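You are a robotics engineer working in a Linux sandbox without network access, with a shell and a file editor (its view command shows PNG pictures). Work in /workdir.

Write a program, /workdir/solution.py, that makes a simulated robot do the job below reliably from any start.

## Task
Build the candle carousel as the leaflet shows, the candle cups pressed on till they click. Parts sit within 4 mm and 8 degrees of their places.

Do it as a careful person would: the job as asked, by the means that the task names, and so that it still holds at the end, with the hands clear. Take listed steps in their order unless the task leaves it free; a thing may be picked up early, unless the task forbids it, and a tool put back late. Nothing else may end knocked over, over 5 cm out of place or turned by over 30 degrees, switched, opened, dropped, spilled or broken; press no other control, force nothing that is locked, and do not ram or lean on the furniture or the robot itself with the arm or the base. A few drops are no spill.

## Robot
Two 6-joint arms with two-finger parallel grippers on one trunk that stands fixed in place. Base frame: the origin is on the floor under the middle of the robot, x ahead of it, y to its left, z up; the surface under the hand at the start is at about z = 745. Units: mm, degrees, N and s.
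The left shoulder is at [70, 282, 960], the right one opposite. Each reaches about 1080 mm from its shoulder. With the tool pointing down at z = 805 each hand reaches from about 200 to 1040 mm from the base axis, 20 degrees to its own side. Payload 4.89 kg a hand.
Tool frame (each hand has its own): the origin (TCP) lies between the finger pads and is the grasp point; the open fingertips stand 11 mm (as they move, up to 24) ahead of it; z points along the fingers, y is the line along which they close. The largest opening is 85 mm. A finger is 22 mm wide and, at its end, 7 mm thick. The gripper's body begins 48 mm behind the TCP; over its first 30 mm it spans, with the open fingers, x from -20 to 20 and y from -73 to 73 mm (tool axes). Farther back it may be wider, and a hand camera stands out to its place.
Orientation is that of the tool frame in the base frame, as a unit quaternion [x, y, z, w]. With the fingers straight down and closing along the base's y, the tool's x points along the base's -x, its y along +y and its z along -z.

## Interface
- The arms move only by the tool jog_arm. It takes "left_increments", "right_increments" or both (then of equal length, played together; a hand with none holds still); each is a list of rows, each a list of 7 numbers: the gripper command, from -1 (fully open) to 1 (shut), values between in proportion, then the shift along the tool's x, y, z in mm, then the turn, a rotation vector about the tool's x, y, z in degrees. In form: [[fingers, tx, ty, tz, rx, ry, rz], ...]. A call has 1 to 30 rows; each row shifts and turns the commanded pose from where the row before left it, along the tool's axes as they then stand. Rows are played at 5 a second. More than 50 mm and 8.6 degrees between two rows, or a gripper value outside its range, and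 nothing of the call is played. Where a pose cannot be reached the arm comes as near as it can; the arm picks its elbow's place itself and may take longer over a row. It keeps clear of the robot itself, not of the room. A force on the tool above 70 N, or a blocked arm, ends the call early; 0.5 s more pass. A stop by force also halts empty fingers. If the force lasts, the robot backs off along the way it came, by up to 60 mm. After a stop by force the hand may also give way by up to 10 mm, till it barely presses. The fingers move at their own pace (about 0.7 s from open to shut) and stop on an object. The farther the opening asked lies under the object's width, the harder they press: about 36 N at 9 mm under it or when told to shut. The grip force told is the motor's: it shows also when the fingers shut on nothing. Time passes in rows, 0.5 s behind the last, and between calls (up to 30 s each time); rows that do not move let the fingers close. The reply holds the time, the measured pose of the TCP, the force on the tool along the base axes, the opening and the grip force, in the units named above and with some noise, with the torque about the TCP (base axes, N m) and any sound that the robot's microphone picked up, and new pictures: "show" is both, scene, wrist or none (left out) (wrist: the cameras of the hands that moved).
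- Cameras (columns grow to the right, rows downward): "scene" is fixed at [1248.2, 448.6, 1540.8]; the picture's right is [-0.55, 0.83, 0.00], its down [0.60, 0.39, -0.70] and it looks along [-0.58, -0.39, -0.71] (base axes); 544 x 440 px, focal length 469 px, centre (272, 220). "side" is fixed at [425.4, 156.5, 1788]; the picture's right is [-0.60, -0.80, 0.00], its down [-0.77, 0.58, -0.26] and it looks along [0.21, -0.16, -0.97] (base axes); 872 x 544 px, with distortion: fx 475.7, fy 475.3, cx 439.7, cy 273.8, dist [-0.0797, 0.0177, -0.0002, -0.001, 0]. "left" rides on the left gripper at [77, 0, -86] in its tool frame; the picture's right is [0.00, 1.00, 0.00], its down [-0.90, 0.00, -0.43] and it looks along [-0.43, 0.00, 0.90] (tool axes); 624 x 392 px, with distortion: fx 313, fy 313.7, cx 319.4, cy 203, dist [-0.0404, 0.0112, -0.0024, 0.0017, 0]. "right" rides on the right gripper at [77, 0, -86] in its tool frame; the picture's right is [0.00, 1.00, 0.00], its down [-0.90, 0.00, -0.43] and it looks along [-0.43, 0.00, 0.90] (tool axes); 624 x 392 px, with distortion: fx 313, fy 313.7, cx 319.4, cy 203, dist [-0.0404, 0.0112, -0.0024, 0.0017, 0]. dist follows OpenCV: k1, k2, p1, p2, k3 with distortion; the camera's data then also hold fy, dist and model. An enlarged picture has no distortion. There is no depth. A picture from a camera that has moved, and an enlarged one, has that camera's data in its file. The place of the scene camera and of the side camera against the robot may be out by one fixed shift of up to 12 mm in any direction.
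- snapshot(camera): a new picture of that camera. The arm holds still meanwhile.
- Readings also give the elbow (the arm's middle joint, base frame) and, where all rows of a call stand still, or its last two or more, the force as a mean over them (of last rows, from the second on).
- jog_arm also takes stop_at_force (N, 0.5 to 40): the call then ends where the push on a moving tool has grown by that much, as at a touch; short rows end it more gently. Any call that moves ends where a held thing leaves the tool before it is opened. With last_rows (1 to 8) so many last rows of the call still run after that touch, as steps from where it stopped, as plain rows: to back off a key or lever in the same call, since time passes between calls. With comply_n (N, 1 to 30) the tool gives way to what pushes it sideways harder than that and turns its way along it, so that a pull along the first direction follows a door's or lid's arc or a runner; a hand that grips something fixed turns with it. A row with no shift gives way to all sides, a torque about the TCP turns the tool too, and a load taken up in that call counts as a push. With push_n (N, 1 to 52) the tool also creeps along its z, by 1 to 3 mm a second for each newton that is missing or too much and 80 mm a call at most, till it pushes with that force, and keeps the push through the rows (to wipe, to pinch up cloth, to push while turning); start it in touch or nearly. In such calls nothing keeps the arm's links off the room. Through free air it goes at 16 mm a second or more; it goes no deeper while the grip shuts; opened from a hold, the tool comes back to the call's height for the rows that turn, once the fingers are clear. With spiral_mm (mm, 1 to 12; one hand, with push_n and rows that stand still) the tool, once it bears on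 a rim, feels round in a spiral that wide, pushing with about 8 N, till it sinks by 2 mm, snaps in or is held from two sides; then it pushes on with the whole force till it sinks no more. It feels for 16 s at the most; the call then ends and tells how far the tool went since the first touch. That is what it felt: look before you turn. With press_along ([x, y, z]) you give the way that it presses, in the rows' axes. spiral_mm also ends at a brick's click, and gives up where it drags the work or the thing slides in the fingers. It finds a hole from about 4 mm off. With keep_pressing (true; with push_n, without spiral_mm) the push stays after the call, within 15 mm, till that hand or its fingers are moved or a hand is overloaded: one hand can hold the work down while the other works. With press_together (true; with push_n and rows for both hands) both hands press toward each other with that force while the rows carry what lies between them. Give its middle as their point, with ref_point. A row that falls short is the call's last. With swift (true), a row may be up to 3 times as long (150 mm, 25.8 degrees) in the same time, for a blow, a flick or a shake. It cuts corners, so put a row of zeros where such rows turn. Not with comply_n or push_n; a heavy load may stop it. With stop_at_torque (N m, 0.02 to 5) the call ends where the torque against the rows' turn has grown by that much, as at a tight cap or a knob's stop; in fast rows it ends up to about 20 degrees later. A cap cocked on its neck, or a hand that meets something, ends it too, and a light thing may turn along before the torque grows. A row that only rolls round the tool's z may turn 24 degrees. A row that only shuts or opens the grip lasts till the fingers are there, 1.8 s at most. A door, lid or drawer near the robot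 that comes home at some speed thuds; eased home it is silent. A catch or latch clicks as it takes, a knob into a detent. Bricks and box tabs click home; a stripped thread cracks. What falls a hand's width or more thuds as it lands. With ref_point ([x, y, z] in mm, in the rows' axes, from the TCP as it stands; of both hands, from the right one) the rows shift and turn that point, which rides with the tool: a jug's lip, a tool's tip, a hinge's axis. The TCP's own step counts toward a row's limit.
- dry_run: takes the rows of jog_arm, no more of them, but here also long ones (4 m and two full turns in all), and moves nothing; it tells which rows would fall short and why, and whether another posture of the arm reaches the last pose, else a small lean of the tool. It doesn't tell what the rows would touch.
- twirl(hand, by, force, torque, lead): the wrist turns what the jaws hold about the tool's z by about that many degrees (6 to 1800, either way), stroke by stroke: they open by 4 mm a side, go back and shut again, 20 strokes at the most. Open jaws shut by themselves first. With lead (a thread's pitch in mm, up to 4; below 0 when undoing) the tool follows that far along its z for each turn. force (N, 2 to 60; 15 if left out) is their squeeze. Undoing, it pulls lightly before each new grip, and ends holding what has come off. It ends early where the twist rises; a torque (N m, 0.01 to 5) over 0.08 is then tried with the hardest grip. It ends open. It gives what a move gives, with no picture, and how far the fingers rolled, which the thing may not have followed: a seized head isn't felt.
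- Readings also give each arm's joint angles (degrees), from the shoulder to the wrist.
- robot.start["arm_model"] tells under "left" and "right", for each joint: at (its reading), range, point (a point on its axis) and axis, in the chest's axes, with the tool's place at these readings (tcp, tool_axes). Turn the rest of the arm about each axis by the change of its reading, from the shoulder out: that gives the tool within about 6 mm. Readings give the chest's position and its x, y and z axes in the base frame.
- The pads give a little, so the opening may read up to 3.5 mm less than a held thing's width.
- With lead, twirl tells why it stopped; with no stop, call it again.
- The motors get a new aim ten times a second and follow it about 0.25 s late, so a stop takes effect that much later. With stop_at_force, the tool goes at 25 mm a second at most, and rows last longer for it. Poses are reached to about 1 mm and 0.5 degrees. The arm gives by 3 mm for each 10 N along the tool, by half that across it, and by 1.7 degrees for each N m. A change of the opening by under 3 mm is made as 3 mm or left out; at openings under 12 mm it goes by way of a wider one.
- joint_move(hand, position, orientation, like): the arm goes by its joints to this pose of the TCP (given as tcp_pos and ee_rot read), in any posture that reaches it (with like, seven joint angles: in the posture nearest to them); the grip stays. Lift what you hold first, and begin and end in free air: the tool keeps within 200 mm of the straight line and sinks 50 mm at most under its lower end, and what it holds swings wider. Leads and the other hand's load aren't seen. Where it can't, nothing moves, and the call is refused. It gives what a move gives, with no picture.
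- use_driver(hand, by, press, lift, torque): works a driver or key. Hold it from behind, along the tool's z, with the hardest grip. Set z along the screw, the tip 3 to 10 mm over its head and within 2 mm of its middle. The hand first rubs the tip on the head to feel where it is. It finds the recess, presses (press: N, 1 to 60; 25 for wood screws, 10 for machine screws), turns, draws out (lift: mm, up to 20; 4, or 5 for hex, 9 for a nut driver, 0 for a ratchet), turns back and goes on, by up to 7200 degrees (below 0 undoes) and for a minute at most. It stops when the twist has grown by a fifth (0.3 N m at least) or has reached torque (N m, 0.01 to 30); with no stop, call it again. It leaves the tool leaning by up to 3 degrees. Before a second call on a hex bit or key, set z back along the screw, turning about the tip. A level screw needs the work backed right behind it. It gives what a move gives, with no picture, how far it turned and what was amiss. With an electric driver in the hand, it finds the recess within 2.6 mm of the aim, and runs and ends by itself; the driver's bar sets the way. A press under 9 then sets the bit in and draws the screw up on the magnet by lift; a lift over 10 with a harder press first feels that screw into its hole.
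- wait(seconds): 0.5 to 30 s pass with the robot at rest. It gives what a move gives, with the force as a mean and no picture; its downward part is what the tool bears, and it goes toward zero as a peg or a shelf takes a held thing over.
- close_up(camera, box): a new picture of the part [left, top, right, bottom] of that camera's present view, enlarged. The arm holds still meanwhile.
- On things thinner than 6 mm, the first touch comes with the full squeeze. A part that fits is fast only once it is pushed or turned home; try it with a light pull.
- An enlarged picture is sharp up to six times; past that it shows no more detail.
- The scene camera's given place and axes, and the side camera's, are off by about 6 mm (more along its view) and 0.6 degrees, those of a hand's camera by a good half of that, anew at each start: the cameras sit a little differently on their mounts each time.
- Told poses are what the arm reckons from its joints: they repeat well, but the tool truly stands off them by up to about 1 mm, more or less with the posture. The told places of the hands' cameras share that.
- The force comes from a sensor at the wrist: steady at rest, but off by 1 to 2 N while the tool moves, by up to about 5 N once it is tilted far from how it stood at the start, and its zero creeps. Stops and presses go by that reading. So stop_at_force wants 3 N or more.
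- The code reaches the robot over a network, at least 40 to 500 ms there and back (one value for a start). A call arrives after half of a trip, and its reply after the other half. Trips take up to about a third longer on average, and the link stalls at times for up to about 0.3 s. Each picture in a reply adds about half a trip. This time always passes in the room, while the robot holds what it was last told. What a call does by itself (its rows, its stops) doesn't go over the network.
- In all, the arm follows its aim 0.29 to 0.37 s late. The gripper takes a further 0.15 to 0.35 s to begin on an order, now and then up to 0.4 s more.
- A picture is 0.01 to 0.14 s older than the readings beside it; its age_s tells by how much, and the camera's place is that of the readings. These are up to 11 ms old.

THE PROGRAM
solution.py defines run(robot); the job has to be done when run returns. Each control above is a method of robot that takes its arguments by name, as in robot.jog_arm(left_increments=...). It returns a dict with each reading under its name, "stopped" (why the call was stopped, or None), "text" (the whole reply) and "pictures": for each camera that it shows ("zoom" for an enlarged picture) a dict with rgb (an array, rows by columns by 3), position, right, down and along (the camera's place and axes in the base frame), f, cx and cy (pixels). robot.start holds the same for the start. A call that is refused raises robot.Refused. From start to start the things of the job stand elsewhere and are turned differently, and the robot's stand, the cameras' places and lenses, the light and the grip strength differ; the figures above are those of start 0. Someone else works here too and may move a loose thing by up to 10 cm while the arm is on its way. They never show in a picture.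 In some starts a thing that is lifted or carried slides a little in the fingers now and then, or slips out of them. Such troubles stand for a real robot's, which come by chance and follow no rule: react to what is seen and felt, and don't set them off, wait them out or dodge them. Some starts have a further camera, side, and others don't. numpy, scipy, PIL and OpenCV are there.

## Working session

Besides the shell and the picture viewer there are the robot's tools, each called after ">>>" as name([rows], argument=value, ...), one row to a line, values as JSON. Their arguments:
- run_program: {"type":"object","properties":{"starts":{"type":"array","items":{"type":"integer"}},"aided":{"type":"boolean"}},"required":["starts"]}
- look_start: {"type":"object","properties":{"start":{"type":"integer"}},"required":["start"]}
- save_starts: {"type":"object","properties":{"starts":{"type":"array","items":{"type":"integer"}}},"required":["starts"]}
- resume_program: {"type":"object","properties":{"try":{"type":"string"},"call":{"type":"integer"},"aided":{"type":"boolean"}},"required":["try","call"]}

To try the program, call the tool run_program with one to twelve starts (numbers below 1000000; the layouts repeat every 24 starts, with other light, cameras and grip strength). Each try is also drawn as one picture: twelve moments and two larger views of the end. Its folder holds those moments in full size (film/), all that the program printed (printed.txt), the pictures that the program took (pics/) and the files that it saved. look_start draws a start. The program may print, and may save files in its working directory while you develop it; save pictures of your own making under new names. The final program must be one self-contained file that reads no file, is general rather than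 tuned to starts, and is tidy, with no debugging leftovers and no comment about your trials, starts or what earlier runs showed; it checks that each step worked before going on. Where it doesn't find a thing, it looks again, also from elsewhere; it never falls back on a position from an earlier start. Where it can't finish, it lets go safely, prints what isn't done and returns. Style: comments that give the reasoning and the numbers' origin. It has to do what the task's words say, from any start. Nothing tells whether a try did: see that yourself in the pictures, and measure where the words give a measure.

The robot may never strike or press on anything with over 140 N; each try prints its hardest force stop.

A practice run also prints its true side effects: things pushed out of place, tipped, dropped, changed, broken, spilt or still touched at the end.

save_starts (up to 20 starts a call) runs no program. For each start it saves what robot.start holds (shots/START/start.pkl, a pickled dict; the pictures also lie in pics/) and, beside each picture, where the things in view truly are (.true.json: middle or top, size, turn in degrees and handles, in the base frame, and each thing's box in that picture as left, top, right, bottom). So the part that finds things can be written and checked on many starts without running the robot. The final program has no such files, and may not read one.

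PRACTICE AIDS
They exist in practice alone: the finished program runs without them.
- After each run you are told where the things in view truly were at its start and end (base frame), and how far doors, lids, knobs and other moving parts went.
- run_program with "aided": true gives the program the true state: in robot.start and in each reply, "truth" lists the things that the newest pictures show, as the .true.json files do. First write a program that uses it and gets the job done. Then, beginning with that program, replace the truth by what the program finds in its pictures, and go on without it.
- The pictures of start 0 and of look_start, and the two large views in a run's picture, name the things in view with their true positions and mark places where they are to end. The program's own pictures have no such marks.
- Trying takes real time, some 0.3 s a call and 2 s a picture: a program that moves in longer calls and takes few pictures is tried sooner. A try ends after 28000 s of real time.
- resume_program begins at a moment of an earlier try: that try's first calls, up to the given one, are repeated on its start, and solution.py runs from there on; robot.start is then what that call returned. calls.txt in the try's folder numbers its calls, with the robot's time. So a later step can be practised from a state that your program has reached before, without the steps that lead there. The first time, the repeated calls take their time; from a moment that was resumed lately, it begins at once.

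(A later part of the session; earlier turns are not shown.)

>>> run_program(starts=[0,1,4,5,6,9,14,18,19,21])

```text
start 0: the program ran to its end; ended at 1231 s after 705 calls; force stops 0; side effects: none; picture: runs/021_start0/film.png
truly, at the start (base frame, mm): chime candle middle [674.0, 168.0, 782.0], turned 9.0 degrees; chime candle middle [900.0, 334.0, 782.0], turned -55.0 degrees; chime candle middle [683.0, 40.0, 782.0], turned -28.0 degrees; spindle middle [766.0, -144.0, 824.0], turned -90.0 degrees; turntable middle [714.0, 368.0, 766.0], turned 1.0 degrees; fir tree middle [811.0, -132.0, 778.0], turned 150.0 degrees; fir tree middle [885.0, -389.0, 778.0], turned 55.0 degrees; fir tree middle [796.0, -387.0, 778.0], turned -24.0 degrees; fan hub middle [648.0, -320.0, 770.0], turned 89.0 degrees; fan vane middle [904.0, 160.0, 760.0], turned 88.0 degrees; fan vane middle [818.0, 203.0, 765.0], turned -25.0 degrees; fan vane middle [826.0, 338.0, 760.0], turned 159.0 degrees; fan vane middle [864.0, -231.0, 771.0], turned -2.0 degrees; fan vane middle [880.0, -301.0, 760.0], turned -59.0 degrees; fan vane middle [961.0, -178.0, 751.0], turned -89.0 degrees; finial middle [886.0, -166.0, 770.0], turned -107.0 degrees
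truly, at the end (base frame, mm): chime candle middle [773.0, 55.0, 809.0], turned 12.0 degrees; chime candle middle [774.0, -74.0, 809.0], turned -93.0 degrees; chime candle middle [884.0, -9.0, 809.0], turned -35.0 degrees; spindle middle [811.0, -9.0, 842.0], turned -85.0 degrees; turntable middle [811.0, -9.0, 812.0], turned -90.0 degrees; fir tree middle [778.0, -10.0, 831.0], turned -131.0 degrees; fir tree middle [828.0, 19.0, 830.0], turned 105.0 degrees; fir tree middle [828.0, -38.0, 830.0], turned 86.0 degrees; fan hub middle [813.0, -9.0, 910.0], turned 30.0 degrees; fan vane middle [755.0, 24.0, 908.0], turned 150.0 degrees; fan vane middle [755.0, -42.0, 907.0], turned -150.0 degrees; fan vane middle [813.0, -75.0, 907.0], turned -90.0 degrees; fan vane middle [870.0, -42.0, 906.0], turned -30.0 degrees; fan vane middle [870.0, 24.0, 906.0], turned 30.0 degrees; fan vane middle [813.0, 57.0, 906.0], turned 90.0 degrees; finial middle [813.0, -9.0, 934.0], turned -99.0 degrees
The carousel is built.

start 1: the program ran to its end; ended at 1691 s after 875 calls; force stops 0; side effects: none; picture: runs/021_start1/film.png
truly, at the start (base frame, mm): chime candle middle [766.0, 267.0, 782.0], turned 10.0 degrees; chime candle middle [793.0, 131.0, 782.0], turned 172.0 degrees; chime candle middle [728.0, 161.0, 782.0], turned -169.0 degrees; spindle middle [766.0, -144.0, 824.0], turned -90.0 degrees; turntable middle [680.0, 353.0, 766.0], turned -166.0 degrees; fir tree middle [685.0, 120.0, 778.0], turned 167.0 degrees; fir tree middle [687.0, -221.0, 778.0], turned 44.0 degrees; fir tree middle [732.0, -261.0, 778.0], turned 51.0 degrees; fan hub middle [698.0, -406.0, 770.0], turned -114.0 degrees; fan vane middle [959.0, 272.0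, 751.0], turned 78.0 degrees; fan vane middle [869.0, 140.0, 760.0], turned 54.0 degrees; fan vane middle [815.0, 324.0, 760.0], turned 84.0 degrees; fan vane middle [755.0, -308.0, 760.0], turned 0.0 degrees; fan vane middle [862.0, -180.0, 764.0], turned -70.0 degrees; fan vane middle [816.0, -389.0, 760.0], turned 30.0 degrees; finial middle [928.0, -180.0, 770.0], turned 163.0 degrees
truly, at the end (base frame, mm): chime candle middle [884.0, -10.0, 809.0], turned 1.0 degrees; chime candle middle [773.0, -73.0, 809.0], turned 128.0 degrees; chime candle middle [773.0, 54.0, 809.0], turned 180.0 degrees; spindle middle [811.0, -10.0, 842.0], turned -77.0 degrees; turntable middle [811.0, -10.0, 812.0], turned 153.0 degrees; fir tree middle [827.0, 20.0, 830.0], turned -162.0 degrees; fir tree middle [779.0, -11.0, 831.0], turned 62.0 degrees; fir tree middle [829.0, -38.0, 830.0], turned 1.0 degrees; fan hub middle [813.0, -9.0, 910.0], turned 151.0 degrees; fan vane middle [757.0, -44.0, 908.0], turned -149.0 degrees; fan vane middle [755.0, 22.0, 908.0], turned 151.0 degrees; fan vane middle [815.0, -75.0, 907.0], turned -89.0 degrees; fan vane middle [871.0, -41.0, 906.0], turned -29.0 degrees; fan vane middle [869.0, 25.0, 906.0], turned 31.0 degrees; fan vane middle [811.0, 57.0, 906.0], turned 91.0 degrees; finial middle [669.0, -150.0, 770.0], turned 178.0 degrees
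Not done, as the tries for the next part are used up. Not in the carousel: 1 x finial.

start 4: the program ran to its end; ended at 1876 s after 994 calls; force stops 0; side effects: none; picture: runs/021_start4/film.png
truly, at the start (base frame, mm): chime candle middle [644.0, -70.0, 782.0], turned 61.0 degrees; chime candle middle [645.0, -180.0, 782.0], turned -88.0 degrees; chime candle middle [838.0, 196.0, 782.0], turned 28.0 degrees; spindle middle [766.0, -244.0, 824.0], turned -90.0 degrees; turntable middle [681.0, 260.0, 766.0], turned 140.0 degrees; fir tree middle [681.0, -156.0, 778.0], turned -5.0 degrees; fir tree middle [657.0, -299.0, 778.0], turned -143.0 degrees; fir tree middle [874.0, -487.0, 778.0], turned 68.0 degrees; fan hub middle [768.0, -336.0, 770.0], turned -173.0 degrees; fan vane middle [847.0, 91.0, 760.0], turned -132.0 degrees; fan vane middle [897.0, 272.0, 760.0], turned 18.0 degrees; fan vane middle [805.0, 264.0, 760.0], turned 121.0 degrees; fan vane middle [889.0, -304.0, 760.0], turned 64.0 degrees; fan vane middle [970.0, -411.0, 751.0], turned -69.0 degrees; fan vane middle [801.0, -531.0, 757.0], turned -111.0 degrees; finial middle [720.0, -522.0, 770.0], turned 32.0 degrees
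truly, at the end (base frame, mm): chime candle middle [775.0, -47.0, 809.0], turned 78.0 degrees; chime candle middle [887.0, -110.0, 809.0], turned -66.0 degrees; chime candle middle [776.0, -175.0, 809.0], turned -71.0 degrees; spindle middle [814.0, -111.0, 842.0], turned -85.0 degrees; turntable middle [814.0, -111.0, 812.0], turned 31.0 degrees; fir tree middle [781.0, -112.0, 831.0], turned -5.0 degrees; fir tree middle [831.0, -140.0, 830.0], turned 177.0 degrees; fir tree middle [831.0, -83.0, 830.0], turned 107.0 degrees; fan hub middle [816.0, -111.0, 910.0], turned 150.0 degrees; fan vane middle [758.0, -144.0, 908.0], turned -150.0 degrees; fan vane middle [816.0, -45.0, 907.0], turned 90.0 degrees; fan vane middle [759.0, -78.0, 908.0], turned 150.0 degrees; fan vane middle [873.0, -79.0, 906.0], turned 30.0 degrees; fan vane middle [816.0, -178.0, 907.0], turned -90.0 degrees; fan vane middle [873.0, -145.0, 906.0], turned -30.0 degrees; finial middle [671.0, -250.0, 770.0], turned 70.0 degrees
Setback: no cup can be found.
Not done, as the tries for the next part are used up. Not in the carousel: 1 x finial.

start 5: the program ran to its end; ended at 1512 s after 827 calls; force stops 0; side effects: none; picture: runs/021_start5/film.png
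truly, at the start (base frame, mm): chime candle middle [939.0, 137.0, 782.0], turned 38.0 degrees; chime candle middle [973.0, 304.0, 752.0], turned -90.0 degrees; chime candle middle [931.0, 17.0, 782.0], turned 91.0 degrees; spindle middle [766.0, -144.0, 824.0], turned -90.0 degrees; turntable middle [759.0, 374.0, 766.0], turned 146.0 degrees; fir tree middle [664.0, -144.0, 778.0], turned -135.0 degrees; fir tree middle [655.0, -244.0, 778.0], turned 42.0 degrees; fir tree middle [788.0, -295.0, 778.0], turned -3.0 degrees; fan hub middle [706.0, -370.0, 770.0], turned 100.0 degrees; fan vane middle [888.0, 184.0, 760.0], turned 5.0 degrees; fan vane middle [896.0, 228.0, 760.0], turned -178.0 degrees; fan vane middle [888.0, 329.0, 760.0], turned -56.0 degrees; fan vane middle [864.0, -160.0, 771.0], turned 0.0 degrees; fan vane middle [917.0, -271.0, 760.0], turned 169.0 degrees; fan vane middle [841.0, -400.0, 760.0], turned -28.0 degrees; finial middle [914.0, -325.0, 770.0], turned 5.0 degrees
truly, at the end (base frame, mm): chime candle middle [771.0, 51.0, 809.0], turned -94.0 degrees; chime candle middle [774.0, -77.0, 809.0], turned -131.0 degrees; chime candle middle [883.0, -11.0, 809.0], turned 97.0 degrees; spindle middle [811.0, -12.0, 842.0], turned -87.0 degrees; turntable middle [811.0, -12.0, 812.0], turned 151.0 degrees; fir tree middle [828.0, -41.0, 830.0], turned -171.0 degrees; fir tree middle [827.0, 17.0, 830.0], turned 63.0 degrees; fir tree middle [778.0, -12.0, 831.0], turned 22.0 degrees; fan hub middle [813.0, -12.0, 910.0], turned 33.0 degrees; fan vane middle [809.0, 54.0, 907.0], turned 93.0 degrees; fan vane middle [757.0, -48.0, 908.0], turned -147.0 degrees; fan vane middle [754.0, 18.0, 908.0], turned 153.0 degrees; fan vane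 middle [872.0, -42.0, 906.0], turned -27.0 degrees; fan vane middle [816.0, -78.0, 906.0], turned -87.0 degrees; fan vane middle [868.0, 23.0, 906.0], turned 33.0 degrees; finial middle [669.0, 150.0, 770.0], turned 61.0 degrees
Not done, as the tries for the next part are used up. Not in the carousel: 1 x finial.

start 6: the program ran to its end; ended at 1274 s after 675 calls; force stops 0; side effects: none; picture: runs/021_start6/film.png
truly, at the start (base frame, mm): chime candle middle [917.0, -278.0, 782.0], turned 159.0 degrees; chime candle middle [763.0, -584.0, 773.0], turned -43.0 degrees; chime candle middle [904.0, -197.0, 782.0], turned 24.0 degrees; spindle middle [511.0, -573.0, 824.0], turned -135.0 degrees; turntable middle [810.0, -201.0, 766.0], turned -135.0 degrees; fir tree middle [415.0, -493.0, 778.0], turned -100.0 degrees; fir tree middle [611.0, -710.0, 778.0], turned -172.0 degrees; fir tree middle [478.0, -839.0, 778.0], turned -43.0 degrees; fan hub middle [299.0, -681.0, 770.0], turned -173.0 degrees; fan vane middle [556.0, -350.0, 760.0], turned 47.0 degrees; fan vane middle [710.0, -379.0, 765.0], turned 81.0 degrees; fan vane middle [836.0, -406.0, 765.0], turned -42.0 degrees; fan vane middle [418.0, -723.0, 760.0], turned -121.0 degrees; fan vane middle [540.0, -686.0, 760.0], turned -94.0 degrees; fan vane middle [535.0, -811.0, 756.0], turned -152.0 degrees; finial middle [448.0, -541.0, 770.0], turned -156.0 degrees
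truly, at the end (base frame, mm): chime candle middle [654.0, -434.0, 809.0], turned 104.0 degrees; chime candle middle [566.0, -528.0, 810.0], turned -48.0 degrees; chime candle middle [691.0, -557.0, 809.0], turned -14.0 degrees; spindle middle [638.0, -507.0, 842.0], turned -128.0 degrees; turntable middle [638.0, -507.0, 812.0], turned -132.0 degrees; fir tree middle [631.0, -540.0, 830.0], turned -132.0 degrees; fir tree middle [614.0, -485.0, 831.0], turned -160.0 degrees; fir tree middle [670.0, -497.0, 830.0], turned -27.0 degrees; fan hub middle [639.0, -508.0, 910.0], turned -133.0 degrees; fan vane middle [703.0, -524.0, 906.0], turned -13.0 degrees; fan vane middle [684.0, -460.0, 907.0], turned 47.0 degrees; fan vane middle [658.0, -572.0, 906.0], turned -73.0 degrees; fan vane middle [620.0, -445.0, 908.0], turned 107.0 degrees; fan vane middle [594.0, -557.0, 906.0], turned -133.0 degrees; fan vane middle [575.0, -493.0, 907.0], turned 167.0 degrees; finial middle [640.0, -509.0, 934.0], turned -143.0 degrees
The carousel is built.

start 9: the program ran to its end; ended at 1297 s after 748 calls; force stops 0; side effects: none; picture: runs/021_start9/film.png
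truly, at the start (base frame, mm): chime candle middle [880.0, 211.0, 782.0], turned 179.0 degrees; chime candle middle [951.0, 216.0, 773.0], turned -55.0 degrees; chime candle middle [858.0, 252.0, 782.0], turned -38.0 degrees; spindle middle [766.0, -144.0, 824.0], turned -90.0 degrees; turntable middle [749.0, 349.0, 766.0], turned 40.0 degrees; fir tree middle [800.0, 111.0, 778.0], turned 3.0 degrees; fir tree middle [657.0, -228.0, 778.0], turned 26.0 degrees; fir tree middle [684.0, -474.0, 755.0], turned 27.0 degrees; fan hub middle [804.0, -423.0, 770.0], turned -16.0 degrees; fan vane middle [663.0, 17.0, 760.0], turned 110.0 degrees; fan vane middle [771.0, 175.0, 765.0], turned -150.0 degrees; fan vane middle [870.0, 368.0, 760.0], turned -58.0 degrees; fan vane middle [871.0, -162.0, 765.0], turned 160.0 degrees; fan vane middle [687.0, -358.0, 760.0], turned -122.0 degrees; fan vane middle [833.0, -322.0, 761.0], turned 173.0 degrees; finial middle [754.0, -329.0, 770.0], turned 77.0 degrees
truly, at the end (base frame, mm): chime candle middle [883.0, -12.0, 809.0], turned -164.0 degrees; chime candle middle [772.0, -75.0, 809.0], turned -79.0 degrees; chime candle middle [772.0, 53.0, 809.0], turned -57.0 degrees; spindle middle [811.0, -11.0, 842.0], turned -90.0 degrees; turntable middle [811.0, -11.0, 812.0], turned 32.0 degrees; fir tree middle [827.0, 18.0, 830.0], turned 88.0 degrees; fir tree middle [828.0, -39.0, 830.0], turned -14.0 degrees; fir tree middle [778.0, -12.0, 831.0], turned -136.0 degrees; fan hub middle [812.0, -11.0, 910.0], turned -89.0 degrees; fan vane middle [869.0, 23.0, 906.0], turned 31.0 degrees; fan vane middle [755.0, 21.0, 907.0], turned 151.0 degrees; fan vane middle [756.0, -46.0, 907.0], turned -149.0 degrees; fan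 vane middle [814.0, -77.0, 906.0], turned -89.0 degrees; fan vane middle [811.0, 55.0, 907.0], turned 91.0 degrees; fan vane middle [870.0, -43.0, 906.0], turned -29.0 degrees; finial middle [813.0, -12.0, 934.0], turned 82.0 degrees
The carousel is built.

start 14: the program ran to its end; ended at 1787 s after 937 calls; force stops 0; side effects: none; picture: runs/021_start14/film.png
truly, at the start (base frame, mm): chime candle middle [647.0, 27.0, 782.0], turned -112.0 degrees; chime candle middle [671.0, -88.0, 782.0], turned 45.0 degrees; chime candle middle [667.0, -44.0, 782.0], turned 61.0 degrees; spindle middle [766.0, -144.0, 824.0], turned -90.0 degrees; turntable middle [648.0, 304.0, 766.0], turned -75.0 degrees; fir tree middle [971.0, -63.0, 756.0], turned -87.0 degrees; fir tree middle [939.0, -349.0, 778.0], turned -123.0 degrees; fir tree middle [708.0, -279.0, 778.0], turned -36.0 degrees; fan hub middle [670.0, -419.0, 770.0], turned -79.0 degrees; fan vane middle [812.0, 144.0, 762.0], turned 50.0 degrees; fan vane middle [864.0, 210.0, 771.0], turned 0.0 degrees; fan vane middle [865.0, 295.0, 760.0], turned 117.0 degrees; fan vane middle [827.0, -238.0, 766.0], turned -26.0 degrees; fan vane middle [658.0, -237.0, 760.0], turned 91.0 degrees; fan vane middle [799.0, -391.0, 760.0], turned 126.0 degrees; finial middle [975.0, -287.0, 754.0], turned -97.0 degrees
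truly, at the end (base frame, mm): chime candle middle [774.0, 56.0, 809.0], turned -112.0 degrees; chime candle middle [774.0, -72.0, 809.0], turned 42.0 degrees; chime candle middle [884.0, -8.0, 809.0], turned 5.0 degrees; spindle middle [812.0, -8.0, 842.0], turned -91.0 degrees; turntable middle [812.0, -8.0, 812.0], turned -90.0 degrees; fir tree middle [829.0, 21.0, 830.0], turned -127.0 degrees; fir tree middle [779.0, -8.0, 831.0], turned -101.0 degrees; fir tree middle [828.0, -37.0, 830.0], turned -83.0 degrees; fan hub middle [814.0, -8.0, 910.0], turned -150.0 degrees; fan vane middle [756.0, 25.0, 908.0], turned 150.0 degrees; fan vane middle [814.0, 58.0, 907.0], turned 90.0 degrees; fan vane middle [756.0, -41.0, 908.0], turned -150.0 degrees; fan vane middle [871.0, -41.0, 906.0], turned -30.0 degrees; fan vane middle [871.0, 25.0, 906.0], turned 30.0 degrees; fan vane middle [814.0, -74.0, 907.0], turned -90.0 degrees; finial middle [670.0, 150.0, 762.0], turned 118.0 degrees
Setback: the hand is caught on its way out.
Setback: the hand is caught on its way out.
Setback: the hand is caught on its way out.
Setback: the hand is caught on its way out.
Not done, as the tries for the next part are used up. Not in the carousel: 1 x finial.

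start 18: the program ran to its end; ended at 1516 s after 768 calls; force stops 0; side effects: none; picture: runs/021_start18/film.png
truly, at the start (base frame, mm): chime candle middle [936.0, 180.0, 782.0], turned -88.0 degrees; chime candle middle [783.0, 215.0, 782.0], turned 71.0 degrees; chime candle middle [633.0, 377.0, 773.0], turned 6.0 degrees; spindle middle [766.0, -144.0, 824.0], turned -90.0 degrees; turntable middle [683.0, 149.0, 766.0], turned -176.0 degrees; fir tree middle [631.0, 70.0, 769.0], turned 33.0 degrees; fir tree middle [697.0, -344.0, 778.0], turned 24.0 degrees; fir tree middle [904.0, -380.0, 778.0], turned 73.0 degrees; fan hub middle [754.0, -433.0, 770.0], turned 76.0 degrees; fan vane middle [873.0, 141.0, 760.0], turned 55.0 degrees; fan vane middle [865.0, 263.0, 765.0], turned 130.0 degrees; fan vane middle [957.0, 255.0, 756.0], turned -116.0 degrees; fan vane middle [848.0, -175.0, 762.0], turned 20.0 degrees; fan vane middle [633.0, -302.0, 753.0], turned -83.0 degrees; fan vane middle [970.0, -296.0, 756.0], turned -89.0 degrees; finial middle [735.0, -185.0, 770.0], turned 175.0 degrees
truly, at the end (base frame, mm): chime candle middle [773.0, 52.0, 809.0], turned 157.0 degrees; chime candle middle [884.0, -12.0, 809.0], turned 68.0 degrees; chime candle middle [773.0, -76.0, 809.0], turned -19.0 degrees; spindle middle [811.0, -11.0, 842.0], turned -85.0 degrees; turntable middle [811.0, -11.0, 812.0], turned 155.0 degrees; fir tree middle [825.0, 19.0, 830.0], turned -59.0 degrees; fir tree middle [778.0, -14.0, 831.0], turned 43.0 degrees; fir tree middle [830.0, -39.0, 830.0], turned 42.0 degrees; fan hub middle [813.0, -11.0, 910.0], turned 151.0 degrees; fan vane middle [755.0, 21.0, 907.0], turned 151.0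 degrees; fan vane middle [811.0, 55.0, 907.0], turned 91.0 degrees; fan vane middle [756.0, -45.0, 907.0], turned -149.0 degrees; fan vane middle [869.0, 23.0, 906.0], turned 31.0 degrees; fan vane middle [814.0, -77.0, 907.0], turned -89.0 degrees; fan vane middle [870.0, -43.0, 905.0], turned -29.0 degrees; finial middle [813.0, -11.0, 934.0], turned 173.0 degrees
Setback: the fingers have not shut squarely on a vane.
The carousel is built.

start 19: the program ran to its end; ended at 1512 s after 728 calls; force stops 0; side effects: none; picture: runs/021_start19/film.png
truly, at the start (base frame, mm): chime candle middle [852.0, 340.0, 782.0], turned 33.0 degrees; chime candle middle [747.0, 398.0, 782.0], turned -95.0 degrees; chime candle middle [948.0, 130.0, 773.0], turned 58.0 degrees; spindle middle [766.0, -144.0, 824.0], turned -90.0 degrees; turntable middle [662.0, 371.0, 766.0], turned 68.0 degrees; fir tree middle [673.0, -96.0, 778.0], turned -167.0 degrees; fir tree middle [951.0, -255.0, 769.0], turned -170.0 degrees; fir tree middle [863.0, -394.0, 778.0], turned 40.0 degrees; fan hub middle [724.0, -318.0, 770.0], turned 103.0 degrees; fan vane middle [715.0, 146.0, 765.0], turned 150.0 degrees; fan vane middle [852.0, 247.0, 764.0], turned -110.0 degrees; fan vane middle [949.0, 205.0, 754.0], turned -101.0 degrees; fan vane middle [864.0, -160.0, 771.0], turned 0.0 degrees; fan vane middle [777.0, -212.0, 760.0], turned -42.0 degrees; fan vane middle [875.0, -324.0, 760.0], turned 177.0 degrees; finial middle [645.0, -239.0, 770.0], turned 172.0 degrees
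truly, at the end (base frame, mm): chime candle middle [886.0, -10.0, 809.0], turned 13.0 degrees; chime candle middle [775.0, 54.0, 809.0], turned -73.0 degrees; chime candle middle [775.0, -74.0, 809.0], turned 50.0 degrees; spindle middle [811.0, -12.0, 842.0], turned -83.0 degrees; turntable middle [812.0, -11.0, 812.0], turned 29.0 degrees; fir tree middle [828.0, -40.0, 830.0], turned -89.0 degrees; fir tree middle [778.0, -11.0, 830.0], turned -173.0 degrees; fir tree middle [828.0, 17.0, 831.0], turned 91.0 degrees; fan hub middle [810.0, -13.0, 910.0], turned 30.0 degrees; fan vane middle [810.0, 53.0, 908.0], turned 90.0 degrees; fan vane middle [753.0, 20.0, 907.0], turned 150.0 degrees; fan vane middle [867.0, 20.0, 908.0], turned 30.0 degrees; fan vane middle [868.0, -46.0, 907.0], turned -30.0 degrees; fan vane middle [753.0, -46.0, 906.0], turned -150.0 degrees; fan vane middle [810.0, -79.0, 906.0], turned -90.0 degrees; finial middle [810.0, -14.0, 934.0], turned 177.0 degrees
Setback: a hub is no longer where it was.
Setback: a hub is no longer where it was.
The carousel is built.

start 21: the program ran to its end; ended at 1766 s after 927 calls; force stops 0; side effects: none; picture: runs/021_start21/film.png
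truly, at the start (base frame, mm): chime candle middle [662.0, -34.0, 782.0], turned -159.0 degrees; chime candle middle [974.0, 86.0, 752.0], turned 90.0 degrees; chime candle middle [656.0, 55.0, 782.0], turned 30.0 degrees; spindle middle [766.0, -144.0, 824.0], turned -90.0 degrees; turntable middle [702.0, 383.0, 766.0], turned 41.0 degrees; fir tree middle [881.0, -138.0, 778.0], turned -104.0 degrees; fir tree middle [644.0, -166.0, 778.0], turned -29.0 degrees; fir tree middle [751.0, -237.0, 778.0], turned -124.0 degrees; fan hub middle [726.0, -378.0, 770.0], turned -90.0 degrees; fan vane middle [774.0, 165.0, 765.0], turned -116.0 degrees; fan vane middle [881.0, 378.0, 760.0], turned 11.0 degrees; fan vane middle [746.0, 264.0, 764.0], turned -58.0 degrees; fan vane middle [750.0, -291.0, 760.0], turned -2.0 degrees; fan vane middle [882.0, -371.0, 760.0], turned 20.0 degrees; fan vane middle [819.0, -277.0, 762.0], turned -98.0 degrees; finial middle [912.0, -202.0, 770.0], turned 42.0 degrees
truly, at the end (base frame, mm): chime candle middle [884.0, -11.0, 809.0], turned -166.0 degrees; chime candle middle [773.0, -75.0, 809.0], turned -166.0 degrees; chime candle middle [773.0, 54.0, 809.0], turned 36.0 degrees; spindle middle [811.0, -11.0, 842.0], turned -83.0 degrees; turntable middle [811.0, -11.0, 812.0], turned 30.0 degrees; fir tree middle [828.0, -40.0, 830.0], turned -82.0 degrees; fir tree middle [778.0, -11.0, 831.0], turned -111.0 degrees; fan hub middle [813.0, -11.0, 910.0], turned -149.0 degrees; fan vane middle [814.0, -77.0, 907.0], turned -89.0 degrees; fan vane middle [755.0, 21.0, 908.0], turned 151.0 degrees; fan vane middle [756.0, -45.0, 908.0], turned -149.0 degrees; fan vane middle [870.0, -43.0, 906.0], turned -29.0 degrees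; fan vane middle [812.0, 55.0, 907.0], turned 91.0 degrees; fan vane middle [870.0, 23.0, 906.0], turned 31.0 degrees; finial middle [669.0, -150.0, 762.0], turned -79.0 degrees; candle cup middle [773.0, 53.0, 782.0], turned -140.0 degrees
Setback: a candle lies where no grasp gets at it.
Setback: the fingers have not shut squarely on a vane.
Setback: a finial is no longer where it was.
Not done, as the tries for the next part are used up. Not in the carousel: 1 x finial.
```

```bash
cd /workdir && for s in 1 4; do echo "=== $s"; awk '/fetch finial/{f=1} f' runs/021_start$s/log.txt | cut -c1-210 | head -40; done
```

```text
=== 1
 1304  151  > fetch finial d107 call 691
 1317  152   review d108 3 gone [] new [] moved [] missing {}
 1317  156   plan finial[ 928 -180  770]t0 right  close [-0.  1. -0.] dir [-0.  0. -1.] cost 3.2 tip [-0.   0.   1.7] w 18.0 31 tilts 0 1 target 0 of 1 4.0s
 1329  156   creep 6 True off [-0.1  0.6 -0.6 -0.  -0.2  0.2] F [ 0.1 -0.3  0.6] w 31.3
 1335  156   hold [ 0.1 -0.1 -0.4 -0.2  0.6 -0. ] sup 0.92 w 17.7 d109
 1335  156  > insert right d110 call 704
 1335  156  > put_down d111 call 704
 1343  158   hold [ 0.1  0.  -0.1 -0.  -0.1  0. ] sup 0.92 w 17.7 d112
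 1348  158   creep 4 False off [-0.7  0.4  2.1 -0.  -0.1 -0.1] F [ 0.6 -0.1  1.4] w 17.7
 1353  158  > fetch finial d113 call 711
 1359  159   review d114 3 gone [] new [] moved [] missing {}
 1359  163   plan finial[ 669 -150  770]t0 right  close [-0.  1. -0.] dir [-0.  0. -1.] cost 3.2 tip [-0.   0.   1.7] w 18.0 31 tilts 0 1 target 0 of 1 4.8s
 1371  163   creep 6 True off [-0.6 -0.4 -0.2  0.1  0.   0.2] F [-0.5 -0.7  0.4] w 31.3
 1377  164   hold [-0.  -0.1 -0.4  0.1  0.2  0. ] sup 0.95 w 17.7 d115
 1377  164  > insert right d116 call 724
 1377  164  > put_down d117 call 724
 1382  165   hold [ 0.1 -0.  -0.1 -0.1 -0.1  0. ] sup 0.93 w 17.7 d118
 1387  165   creep 4 False off [-0.5 -0.1  1.9 -0.1  0.1 -0.1] F [ 0.8 -0.6  1.8] w 17.7
 1392  165  > fetch finial d119 call 731
 1398  165   review d120 3 gone [] new [] moved [] missing {}
 1398  170   plan finial[ 669 -151  770]t0 right  close [-0.  1. -0.] dir [-0.  0. -1.] cost 3.2 tip [-0.   0.   1.7] w 18.0 31 tilts 0 1 target 0 of 1 4.8s
 1410  170   creep 6 True off [-0.  -0.2  0.2  0.  -0.3 -0.1] F [ 0.  -0.1  0.7] w 31.3
 1416  170   hold [-0.1 -0.1 -0.5 -0.6  0.4  0. ] sup 0.90 w 17.7 d121
 1416  170  > insert right d122 call 744
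 1416  170  > put_down d123 call 744
 1424  172   hold [ 0.   0.1 -0.1 -0.1 -0.   0. ] sup 0.91 w 17.7 d124
 1429  172   creep 4 False off [-0.  -0.4  2.1 -0.1 -0.3  0. ] F [ 0.3 -0.6  1.2] w 17.7
 1434  172  > fetch finial d125 call 751
 1446  172   review d126 3 gone [] new [] moved [] missing {}
 1446  177   plan finial[669 149 770]t0 left  close [-0.  1. -0.] dir [-0.  0. -1.] cost 3.2 tip [-0.   0.   1.7] w 18.0 31 tilts 0 1 target 0 of 1 5.0s
 1458  177   creep 6 True off [-0.2  0.5 -0.2 -0.   0.3 -0.1] F [ 0.5 -0.9  0.5] w 30.7
 1464  177   hold [-0.1  0.1 -0.2  0.1  0.1 -0. ] sup 0.90 w 17.1 d127
 1464  177  > insert left d128 call 765
 1464  178  > put_down d129 call 765
 1471  179   hold [-0.1 -0.1  0.1  0.2 -0.3  0. ] sup 0.93 w 17.1 d130
 1475  179   creep 4 True off [ 0.5 -0.1  1.1 -0.   0.2  0.1] F [-0.8 -0.7  2.3] w 17.1
 1481  179  > fetch finial d131 call 772
 1493  179   review d132 3 gone [] new [] moved [] missing {}
 1493  184   plan finial[ 670 -150  770]t0 right  close [-0.  1. -0.] dir [-0.  0. -1.] cost 3.2 tip [-0.   0.   1.7] w 18.0 31 tilts 0 1 target 0 of 1 4.7s
 1505  184   creep 6 True off [ 0.6  0.6 -0.6  0.2  0.   0.1] F [ 0.3 -0.8  0.9] w 30.7
=== 4
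 1501  180  > fetch finial d115 call 813
 1512  180   review d116 3 gone [] new [] moved [('finial[ 721 -522  769]t1', [-1.0, 0.0, 0.0, 0.0, 2.0, 6.0])] missing {}
 1512  184   plan finial[ 721 -522  769]t1 right  close [-0.  1. -0.] dir [-0.  0. -1.] cost 3.2 tip [-0.   0.   1.7] w 18.0 31 tilts 1 0 target 0 of 1 4.3s
 1524  184   creep 6 True off [ 0.5 -0.2 -0.4  0.   0.3 -0.2] F [-0.2  0.6  0.3] w 31.3
 1530  185   hold [-0.1  0.1 -0.4  0.1  0.4  0. ] sup 0.90 w 18.1 d117
 1530  185  > insert right d118 call 826
 1530  185  > put_down d119 call 826
 1538  186   hold [ 0.2  0.  -0.1 -0.1  0.2 -0. ] sup 0.92 w 18.1 d120
 1542  186   creep 4 False off [-0.2 -0.5  1.  -0.3  0.1 -0. ] F [0.2 0.  1. ] w 18.1
 1547  186  > fetch finial d121 call 833
 1552  187   review d122 3 gone [] new [] moved [] missing {}
 1552  191   plan finial[ 671 -251  770]t1 right  close [-0.  1. -0.] dir [-0.  0. -1.] cost 3.2 tip [-0.   0.   1.7] w 18.0 31 tilts 1 0 target 0 of 1 4.8s
 1564  191   creep 6 True off [-0.2  0.6 -0.3  0.   0.2  0.1] F [-0.3  0.8  0.2] w 30.9
 1570  192   hold [ 0.1  0.1 -0.   0.   0.3 -0. ] sup 0.91 w 17.6 d123
 1570  192  > insert right d124 call 846
 1570  192  > put_down d125 call 846
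 1579  193   hold [ 0.   0.  -0.  -0.1 -0.1 -0. ] sup 0.90 w 17.6 d126
 1584  193   creep 4 True off [-0.7  0.3  1.3  0.  -0.3 -0.1] F [-0.8  0.5  2.8] w 17.6
 1589  193  > fetch finial d127 call 853
 1594  194   review d128 3 gone [] new [] moved [] missing {}
 1594  198   plan finial[671  50 769]t0 right  close [-0.  1. -0.] dir [-0.  0. -1.] cost 3.2 tip [-0.   0.   1.7] w 18.0 31 tilts 0 0 target 0 of 1 4.7s
 1606  198   creep 6 True off [-0.2  0.6 -0.4 -0.   0.1  0.1] F [-0.4  0.5  0.2] w 31.5
 1612  199   hold [ 0.6  0.2  0.  -0.2  0.4  0. ] sup 0.89 w 17.6 d129
 1612  199  > insert right d130 call 866
 1612  199  > put_down d131 call 866
 1620  200   hold [-0.  -0.  -0.1  0.1 -0.   0. ] sup 0.90 w 17.6 d132
 1624  200   creep 4 True off [ 0.2  0.1  1.2  0.   0.1 -0.2] F [-0.2  0.9  2. ] w 17.6
 1629  200  > fetch finial d133 call 873
 1634  200   review d134 3 gone [] new [] moved [] missing {}
 1634  205   plan finial[ 711 -310  769]t0 right  close [-0.  1. -0.] dir [-0.  0. -1.] cost 3.2 tip [-0.   0.   1.7] w 18.0 31 tilts 0 0 target 0 of 1 5.1s
 1647  205   creep 6 True off [ 0.6  0.1 -0.4  0.1  0.3  0.1] F [-0.1  1.1  0. ] w 31.3
 1652  206   hold [ 0.   0.1 -0.1 -0.  -0.   0. ] sup 0.92 w 17.2 d135
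 1652  206  > insert right d136 call 886
 1652  206  > put_down d137 call 886
 1661  208   hold [ 0.1  0.  -0.1 -0.1 -0.   0. ] sup 0.93 w 17.2 d138
 1665  208   creep 4 True off [-0.3  0.   1.3  0.3 -0.   0.1] F [0.3 0.7 2.4] w 17.2
 1671  208  > fetch finial d139 call 893
 1680  208   review d140 3 gone [] new [] moved [] missing {}
 1680  212   plan finial[671  50 769]t0 right  close [-0.  1. -0.] dir [-0.  0. -1.] cost 3.2 tip [-0.   0.   1.7] w 18.0 31 tilts 0 0 target 0 of 1 4.5s
 1694  213   creep 6 True off [-0.2  0.1  0.   0.1  0.1  0.1] F [ 0.3  0.8 -0.2] w 30.9
```

```bash
cd /workdir && cat src/i_plan.py
```

```text
# ---------------------------------------------------------------------------------------------
# Choosing a grasp that serves both to take a part and to put it somewhere.
# ---------------------------------------------------------------------------------------------

# The turns about its z axis that leave a part as it was; round parts are tried every 15 degrees.
SPINS = {kind: np.arange(0, 360, {**PEG_PERIOD, "vane": 360}.get(kind, 15)) for kind in KIT}
# The widest stretch of a round part that the pads can get at: its diameter, and from and to which height.
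BANDS = {"cup": (21, 7.5, 21), "spindle": (5, 30, 137), "turntable": (18, 6, 23), "tree": (21.8, 12, 20),
         "candle": (13.8, 1, 46), "hub": (19.8, 6, 23.5), "finial": (18, 0.7, 11)}
# Where else a part may be taken, the best place first.
BITE_SPOTS = {kind: np.outer([(low + high) / 2], Z) for kind, (_, low, high) in BANDS.items()}
BITE_SPOTS["vane"] = np.array([(0, 0, 7.5), (22, 0, 8), (48, 0, 8)])


class Grasp:
    """hold: the part's pose in the tool's frame. Grasps of a family differ only in where the pads lie."""

    def __init__(self, hold, width, opening, cost=0.0, family=0, rough=False):
        self.hold, self.width, self.opening, self.cost, self.family = hold, width, opening, cost, family
        self.pitch, self.rough = angle_between(hold[:3, 2], -Z), rough
        # Shut farther than this, the fingers are empty. The pads give by 3.5 mm; in a rough grasp the part may twist too.
        self.narrowest = min(width - 3.7, 5.0 if rough else np.inf)


def grip_sites(kind):
    """Rows (frame with y along the line of closing, width, the points that pads can bear on, pitches)."""
    if kind == "vane":  # The block's sides; its ends, with one fingertip just short of the blade; its top and bottom.
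        return [(shift(7.5 * Z) @ turn(X, roll) @ turn(Z, yaw + side), width,
                 np.array(corners(np.arange(-x, x + 1), [0], np.arange(-z, z + 1))), range(-180, 180, 15))
                for roll, yaw, width, x, z in ((0, 0, 11.1, 7, 7), (0, 90, 15.1, 5, 7), (90, 0, 15, 7, 5)) for side in (0, 180)]
    width, low, high = BANDS[kind]
    line = np.array(corners([0], [0], np.arange(low, high + 0.1)))
    steepest = 45 if kind in PEG_PERIOD else 90
    return [(np.eye(4), width, line, range(-steepest, steepest + 1, 15))]


def pad_places(points, width, patch, rot):
    """A few ways to lay the pads on a patch at one pitch, as (shift in the tool's frame, cost).

    The cost falls as the pads cover more. Besides the best way, there are those that
    give up some of it to keep the fingertips back from whatever the part lies on.
    """
    tip, patch, points = fingertip(width), move(rot, patch), move(rot, points)
    shifts = np.array(corners(np.arange(-10 - patch[:, 0].max(), 10 - patch[:, 0].min()), [0],
                              tip - np.arange(patch[:, 2].min() + 2, patch[:, 2].max() + 12)))
    shifts = shifts[::len(shifts) // 1500 + 1]
    x, _, z = (patch + shifts[:, None]).transpose(2, 0, 1)
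    covered = np.clip(np.minimum.reduce([11 - np.abs(x), tip - 0.5 - z, z - tip + 38]) / 3, 0, 1)
    size = covered.sum(1) ** (0.5 if len(patch) > 120 else 1)
    costs = 24 / np.clip(size, 1, 22) + 0.04 * np.abs(np.sum(covered * x, 1) / (covered.sum(1) + 1e-6))
    # Nothing that stands out beyond the patch may lie under a pad, and nothing may reach the palm.
    proud = points[np.abs(np.abs(points[:, 1]) - width / 2 - 8.5) < 8]
    x, _, z = (proud + shifts[:, None]).transpose(2, 0, 1)
    costs[np.any((np.abs(x) < 12) & (z < tip + 1), 1) | (size < 4.5)] = np.inf
    x, _, z = (points[::5] + shifts[:, None]).transpose(2, 0, 1)
    costs[np.any((np.abs(x) < 26) & (z < -40), 1)] = np.inf
    ahead = [side for side in move(rot, [X, -X, Z, -Z]) if side[2] > 0.1]
    chosen = {int(np.argmin(costs - weight * shifts @ side)) for side in ahead for weight in (0.01, 0.12, 0.25, 0.45, 1)}
    return [(shifts[k], costs[k]) for k in sorted(chosen) if np.isfinite(costs[k])]


@functools.lru_cache(None)
def grasps(kind):
    """All grasps of a kind of part. At no pitch the fingers come straight down on it."""
    shape, found, family = SHAPES[kind], [], 0
    for frame, width, patch, pitches in grip_sites(kind):
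        for pitch, spin in itertools.product(pitches, range(0, PEG_PERIOD.get(kind, 15), 15)):
            family += 1
            rot, own = turn(Y, 180 + pitch), turn(Z, spin) @ inv(frame)
            steep = 0.4 * min(abs(pitch) / 45, 1.5) ** 2
            for at, cost in pad_places(move(own, shape.points), width, patch, rot):
                hold = shift(at) @ rot @ own
                for opening in (round(width + 13), round(width + 7)):
                    if gripper(opening).distance(move(hold, shape.points)).min() > 1:
                        unseen = 0.6 * (move(hold, shape.middle)[0] > 18)  # A blade on the camera's side is out of view.
                        found.append(Grasp(hold, width, opening, cost + steep + unseen, family))
    return found


def crowding(gaps):
    """The cost of working with so little room."""
    return np.where(gaps < TIGHTEST, np.inf, np.maximum(5.5 - gaps, 0) ** 2 / 10)


def bites(points, places):
    """For each place (x, z) of the fingertips: the least and the greatest y of the points between the pads,
    and how far the hold is from square, as the tangent of the friction angle that it needs.

    That angle is the slant of the line between the two contacts, or of a face that the rim of a pad comes down on.
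    """
    x, y, z = points.T
    depth = np.minimum(11 - np.abs(x - places[:, :1]), places[:, 1:] - z)
    sides, contacts, slopes = [], [], []
    for sign in (-1, 1):
        inner, actual, outer = (np.where(depth > margin, sign * y, -99).max(1) for margin in (2, 0, -1.5))
        near = (depth > 0) & (sign * y > actual[:, None] - 0.7)
        contacts.append([[np.where(near, way * v, -99).max(1) for way in (1, -1)] for v in (x, z)])
        sides.append(sign * actual)
        slopes.append((outer - inner) / 3.5)
    apart = np.maximum(-(np.array(contacts[0]) + np.array(contacts[1])[:, ::-1]).min(1), 0)
    width = sides[1] - sides[0]
    return *sides, np.where(width > 1, np.maximum(norm(apart.T) / np.maximum(width, 1), np.max(slopes, 0)), np.inf)


def rough_grasps(room, arm, part, random):
    """Grasps that take a part as it lies, by whatever corners the hand can get at. They serve only to move it."""
    toward, spots = heading(part.centre - arm.kin.shoulder), BITE_SPOTS[part.kind]
    points = move(part.pose, part.shape.points[::len(part.shape.points) // 1200 + 1])
    places = np.array(corners(np.arange(-8, 9, 4), np.arange(-2, 9, 2)))
    rows, tools = [], []
    for family, ((aside, tilt), yaw, spot) in enumerate(itertools.product(
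            [(0, 0), *corners(range(0, 360, 45), (13, 27)), (0, 42)], range(0, 180, 15), spots)):
        frame = shift(move(part.pose, spot)) @ leaning(toward + aside, tilt, yaw + random.uniform(0, 15))
        local = move(inv(frame), points)
        low, high, slant = bites(local[np.abs(local[:, 0]) < 21], places)
        for k in np.flatnonzero((slant < 0.62) & (high - low < 36)):
            tip = frame @ shift([places[k, 0], (low[k] + high[k]) / 2, places[k, 1] - fingertip(high[k] - low[k])])
            cost = 4 + 4 * slant[k] + 0.05 * abs(places[k, 0]) + 0.15 * (8 - places[k, 1]) + norm(spot - spots[0]) / 15
            for side, slack in itertools.product((0, 180), (12, 6)):
                tools.append(tip @ turn(Z, side))
                rows.append((high[k] - low[k], 2 * np.ceil((high[k] - low[k] + slack) / 2), cost, 2 * family + side // 180))
    widths, openings, costs, families = np.reshape(rows, (-1, 4)).T
    tools, gaps = np.reshape(tools, (-1, 4, 4)), (openings - widths) / 2
    near = np.vstack([move(thing.pose, thing.shape.points) for thing in room.things(part)])
    near = near[norm(near - part.centre) < 70][::3]
    good = room.elbow_room(arm, tools) > MARGIN
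    for opening in np.unique(openings):
        for some in np.array_split(np.flatnonzero(good & (openings == opening)), 10):
            hand = fingers(int(opening))
            gaps[some] = np.min([gaps[some], room.ground.nearest(move_each(tools[some], hand.points[::3]), 6) + GROUND_GRACE,
                                 hand.nearest(move_each(inv(tools[some]), np.vstack([near, points[::6]])), 6)], 0)
    totals = np.where(good, costs + crowding(gaps), np.inf)
    order = np.argsort(totals)[:np.isfinite(totals).sum()]
    best = order[np.sort(np.unique(families[order], return_index=True)[1])][:200]
    return [Grasp(inv(tools[k]) @ part.pose, widths[k], int(openings[k]), costs[k], -1 - families[k], True) for k in best]


def squared(kind, hold, width):
    """What becomes of a rough hold if the part twists till it lies flat on the pads, which are then `width` apart."""
    closing, centre = hold[1, :3], move(hold, BITE_SPOTS[kind][0])
    face = closing * [1, 1, 0]
    if kind == "vane":
        face = min(grip_sites(kind), key=lambda site: angle_between(site[0][:3, 1], closing) + 20 * abs(site[1] - width))[0][:3, 1]
    return shift(centre * [1, 0, 1]) @ swing(hold[:3, :3] @ face, Y) @ shift(-centre) @ hold


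class Stance:
    """A tool pose with a part at a target, and the straight moves from there into free air, loaded and open."""

    def __init__(self, grasp, target, tool, lift, retreat):
        self.grasp, self.target, self.tool, self.lift, self.retreat = grasp, target, tool, lift, retreat


class Stances:
    """For each grasp, the tool poses that have a part at any of some targets, and their costs.

    Costs start from what is quick to tell and only rise, so the slow tests are run on the cheapest alone.
    """

    def __init__(self, room, arm, part, options, targets, penalties=0.0, drop=0.0):
        """drop: from how high over the mat the part may be let go, where a finger would be under it."""
        self.room, self.arm, self.part, self.options = room, arm, part, options
        self.spins = len(SPINS[part.kind])
        poses = np.array([t @ turn(Z, a) for t in targets for a in SPINS[part.kind]])
        self.tools = poses @ inv([g.hold for g in options])[:, None]
        good = self.tools[..., 2, 2] < 0.05
        self.gaps, raised = np.full(good.shape, -99.0), np.zeros(good.shape)
        for tools, fine, gaps, up, g in zip(self.tools, good, self.gaps, raised, options):
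            outline = move_each(tools[fine], gripper(g.opening).corners)
            up[fine] = np.clip(room.mat[2, 3] + 2 - outline[..., 2].min(1, initial=np.inf), 0, drop)
            tools[:, 2, 3] += up
            gaps[fine] = room.ground.nearest(outline + up[fine, None, None] * Z, 6) + GROUND_GRACE
        good &= self.gaps >= TIGHTEST
        good[good] = room.elbow_room(arm, self.tools[good]) > MARGIN
        self.gaps = np.minimum(self.gaps, [[(g.opening - g.width) / 2] for g in options])
        # An upright tool, a bent elbow and a wrist near its middle leave the most room for corrections.
        q = arm.kin.solve(self.tools[good])[0]
        self.costs = np.full(good.shape, np.inf)
        self.costs[good] = (0.3 * (angle_between(self.tools[good][:, :3, 2], -Z) / 45) ** 2 + np.maximum(35 - q[:, 2], 0) / 20
                            + 0.3 * np.abs(q[:, 5]) / 180 + np.maximum(np.abs(q[:, 5]) - 160, 0) / 10
                            + np.maximum(np.abs(q[:, 4] - 90) - 50, 0) / 20)
        self.costs += np.repeat(np.broadcast_to(penalties, len(targets)), self.spins) + raised / 4
        self.totals = self.costs + crowding(self.gaps)
        self.tested, self.found = np.zeros(good.shape, bool), {}

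    def settle(self, g):
        """The cheapest stance with one grasp if it has passed all tests; else runs the next test and gives None."""
        room, arm, part, grasp = self.room, self.arm, self.part, self.options[g]
        k = int(self.totals[g].argmin())
        if (g, k) in self.found:
            return self.found[g, k]
        others = room.things(part)
        if not self.tested[g, k]:
            some = [i for i in np.argsort(self.totals[g]) if np.isfinite(self.totals[g, i]) and not self.tested[g, i]][:10]
            self.tested[g, some] = True
            gap = room.gaps(arm, self.tools[g, some], grasp.opening, things=others)
        else:
            some, tool = k, self.tools[g, k]
            there = Thing(part.kind, part.shape, tool @ grasp.hold)
            lift, gap = room.shaft(arm, tool, Z, grasp.width, others, (part, grasp.hold), [t for t in others if there.touches(t)])
            retreat, open_gap = None, -99.0
            # Open fingers leave in the plane of their pads: as steeply as that allows, or else backward.
            for way, things in ((unit(Z - tool[2, 1] * tool[:3, 1]), others + [there]), (-tool[:3, 2], others)):
                if gap >= TIGHTEST > open_gap:
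                    retreat, open_gap = room.shaft(arm, tool, way, grasp.opening, things)
            gap = min(gap, open_gap)
            self.found[g, k] = Stance(grasp, k // self.spins, tool, lift, retreat)
        self.gaps[g, some] = np.minimum(self.gaps[g, some], gap)
        self.totals[g] = self.costs[g] + crowding(self.gaps[g])
        return None


def cheapest(ends, limit=np.inf):
    """The cost and the stances of the best grasp for all these ends of a move, or None if it is over the limit."""
    options = ends[0].options
    own, families = np.array([g.cost for g in options]), np.array([g.family for g in options])
    weary = np.zeros(len(options))
    for _ in range(700):
        totals = own + sum(end.totals.min(1) for end in ends)
        g = int(np.argmin(np.where(totals < limit, totals + weary, np.inf)))
        if not totals[g] < limit:
            break
        stances = list(itertools.takewhile(bool, (end.settle(g) for end in ends)))
        if len(stances) == len(ends):
            return totals[g], stances
        # A grasp that holds up is tested to the end. Like grasps fail alike, so other families get a turn first.
        weary[families == families[g]] += 0.03
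        weary[g] = max(weary[g] - 0.15, -0.5)
    return None


def plan_move(room, part, options, handicaps, *targets):
    """(arm, stance for taking, stance for putting) to get a part to one of the targets, or None."""
    best, limit = None, np.inf
    for arm, handicap in sorted(handicaps.items(), key=lambda item: item[1]):
        hopeful = np.isfinite(Stances(room, arm, part, options, [part.pose]).totals).any(1)
        some = list(itertools.compress(options, hopeful))
        result = some and cheapest([Stances(room, arm, part, some, [part.pose]), Stances(room, arm, part, some, *targets)],
                                   limit - handicap)
        if result:
            best, limit = (arm, *result[1]), result[0] + handicap
    return best


def lay_bys(room, part, rests, base, random):
    """Poses in which to put a part down on free spots of the mat for a new grasp, and their costs.

    The costs have some noise, so that a second go at a part doesn't repeat the first.
    """
    grid = move(room.mat, corners(np.arange(-120, 81, 20), np.arange(-380, 381, 20), [0]))
    taken = np.vstack([move(thing.pose, thing.shape.points[::7]) for thing in room.things(part)])
    free = np.array([norm(taken[:, :2] - spot[:2]).min() for spot in grid])
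    away = norm(grid - base.pose[:3, 3])
    costs = np.maximum(75 - free, 0) / 20 + np.abs(away - 200) / 100
    costs[(free < norm(move(rests[0], part.shape.corners - part.shape.middle)[:, :2]).max() + 8) | (away < 150)] = np.inf
    spots, poses, penalties = [], [], []
    while np.isfinite(costs).any() and len(spots) < 6:
        spots.append((grid[costs.argmin()], costs.min()))
        costs[norm(grid - spots[-1][0]) < 70] = np.inf
    for (spot, cost), (rank, rest) in itertools.product(spots, enumerate(rests)):
        lying = shift(-move(rest, part.shape.middle) * [1, 1, 0] - move(rest, part.shape.corners)[:, 2].min() * Z) @ rest
        for yaw in np.arange(0, 360, 30) if part.kind in (*PEG_PERIOD, "vane") or rest[2, 2] < 0.9 else [0]:
            t = shift(spot) @ turn(Z, yaw) @ lying
            # The next grasp comes from the part's top, which had best lean toward the robot. A vane's leans to its left.
            top = np.cross(Z, t[:3, 0]) if part.kind == "vane" else t[:3, 2]
            poses.append(t)
            penalties.append(cost + 0.7 * rank + 1 + np.dot(top[:2], unit(spot[:2])) + random.uniform(0, 0.5))
    return poses, penalties
```

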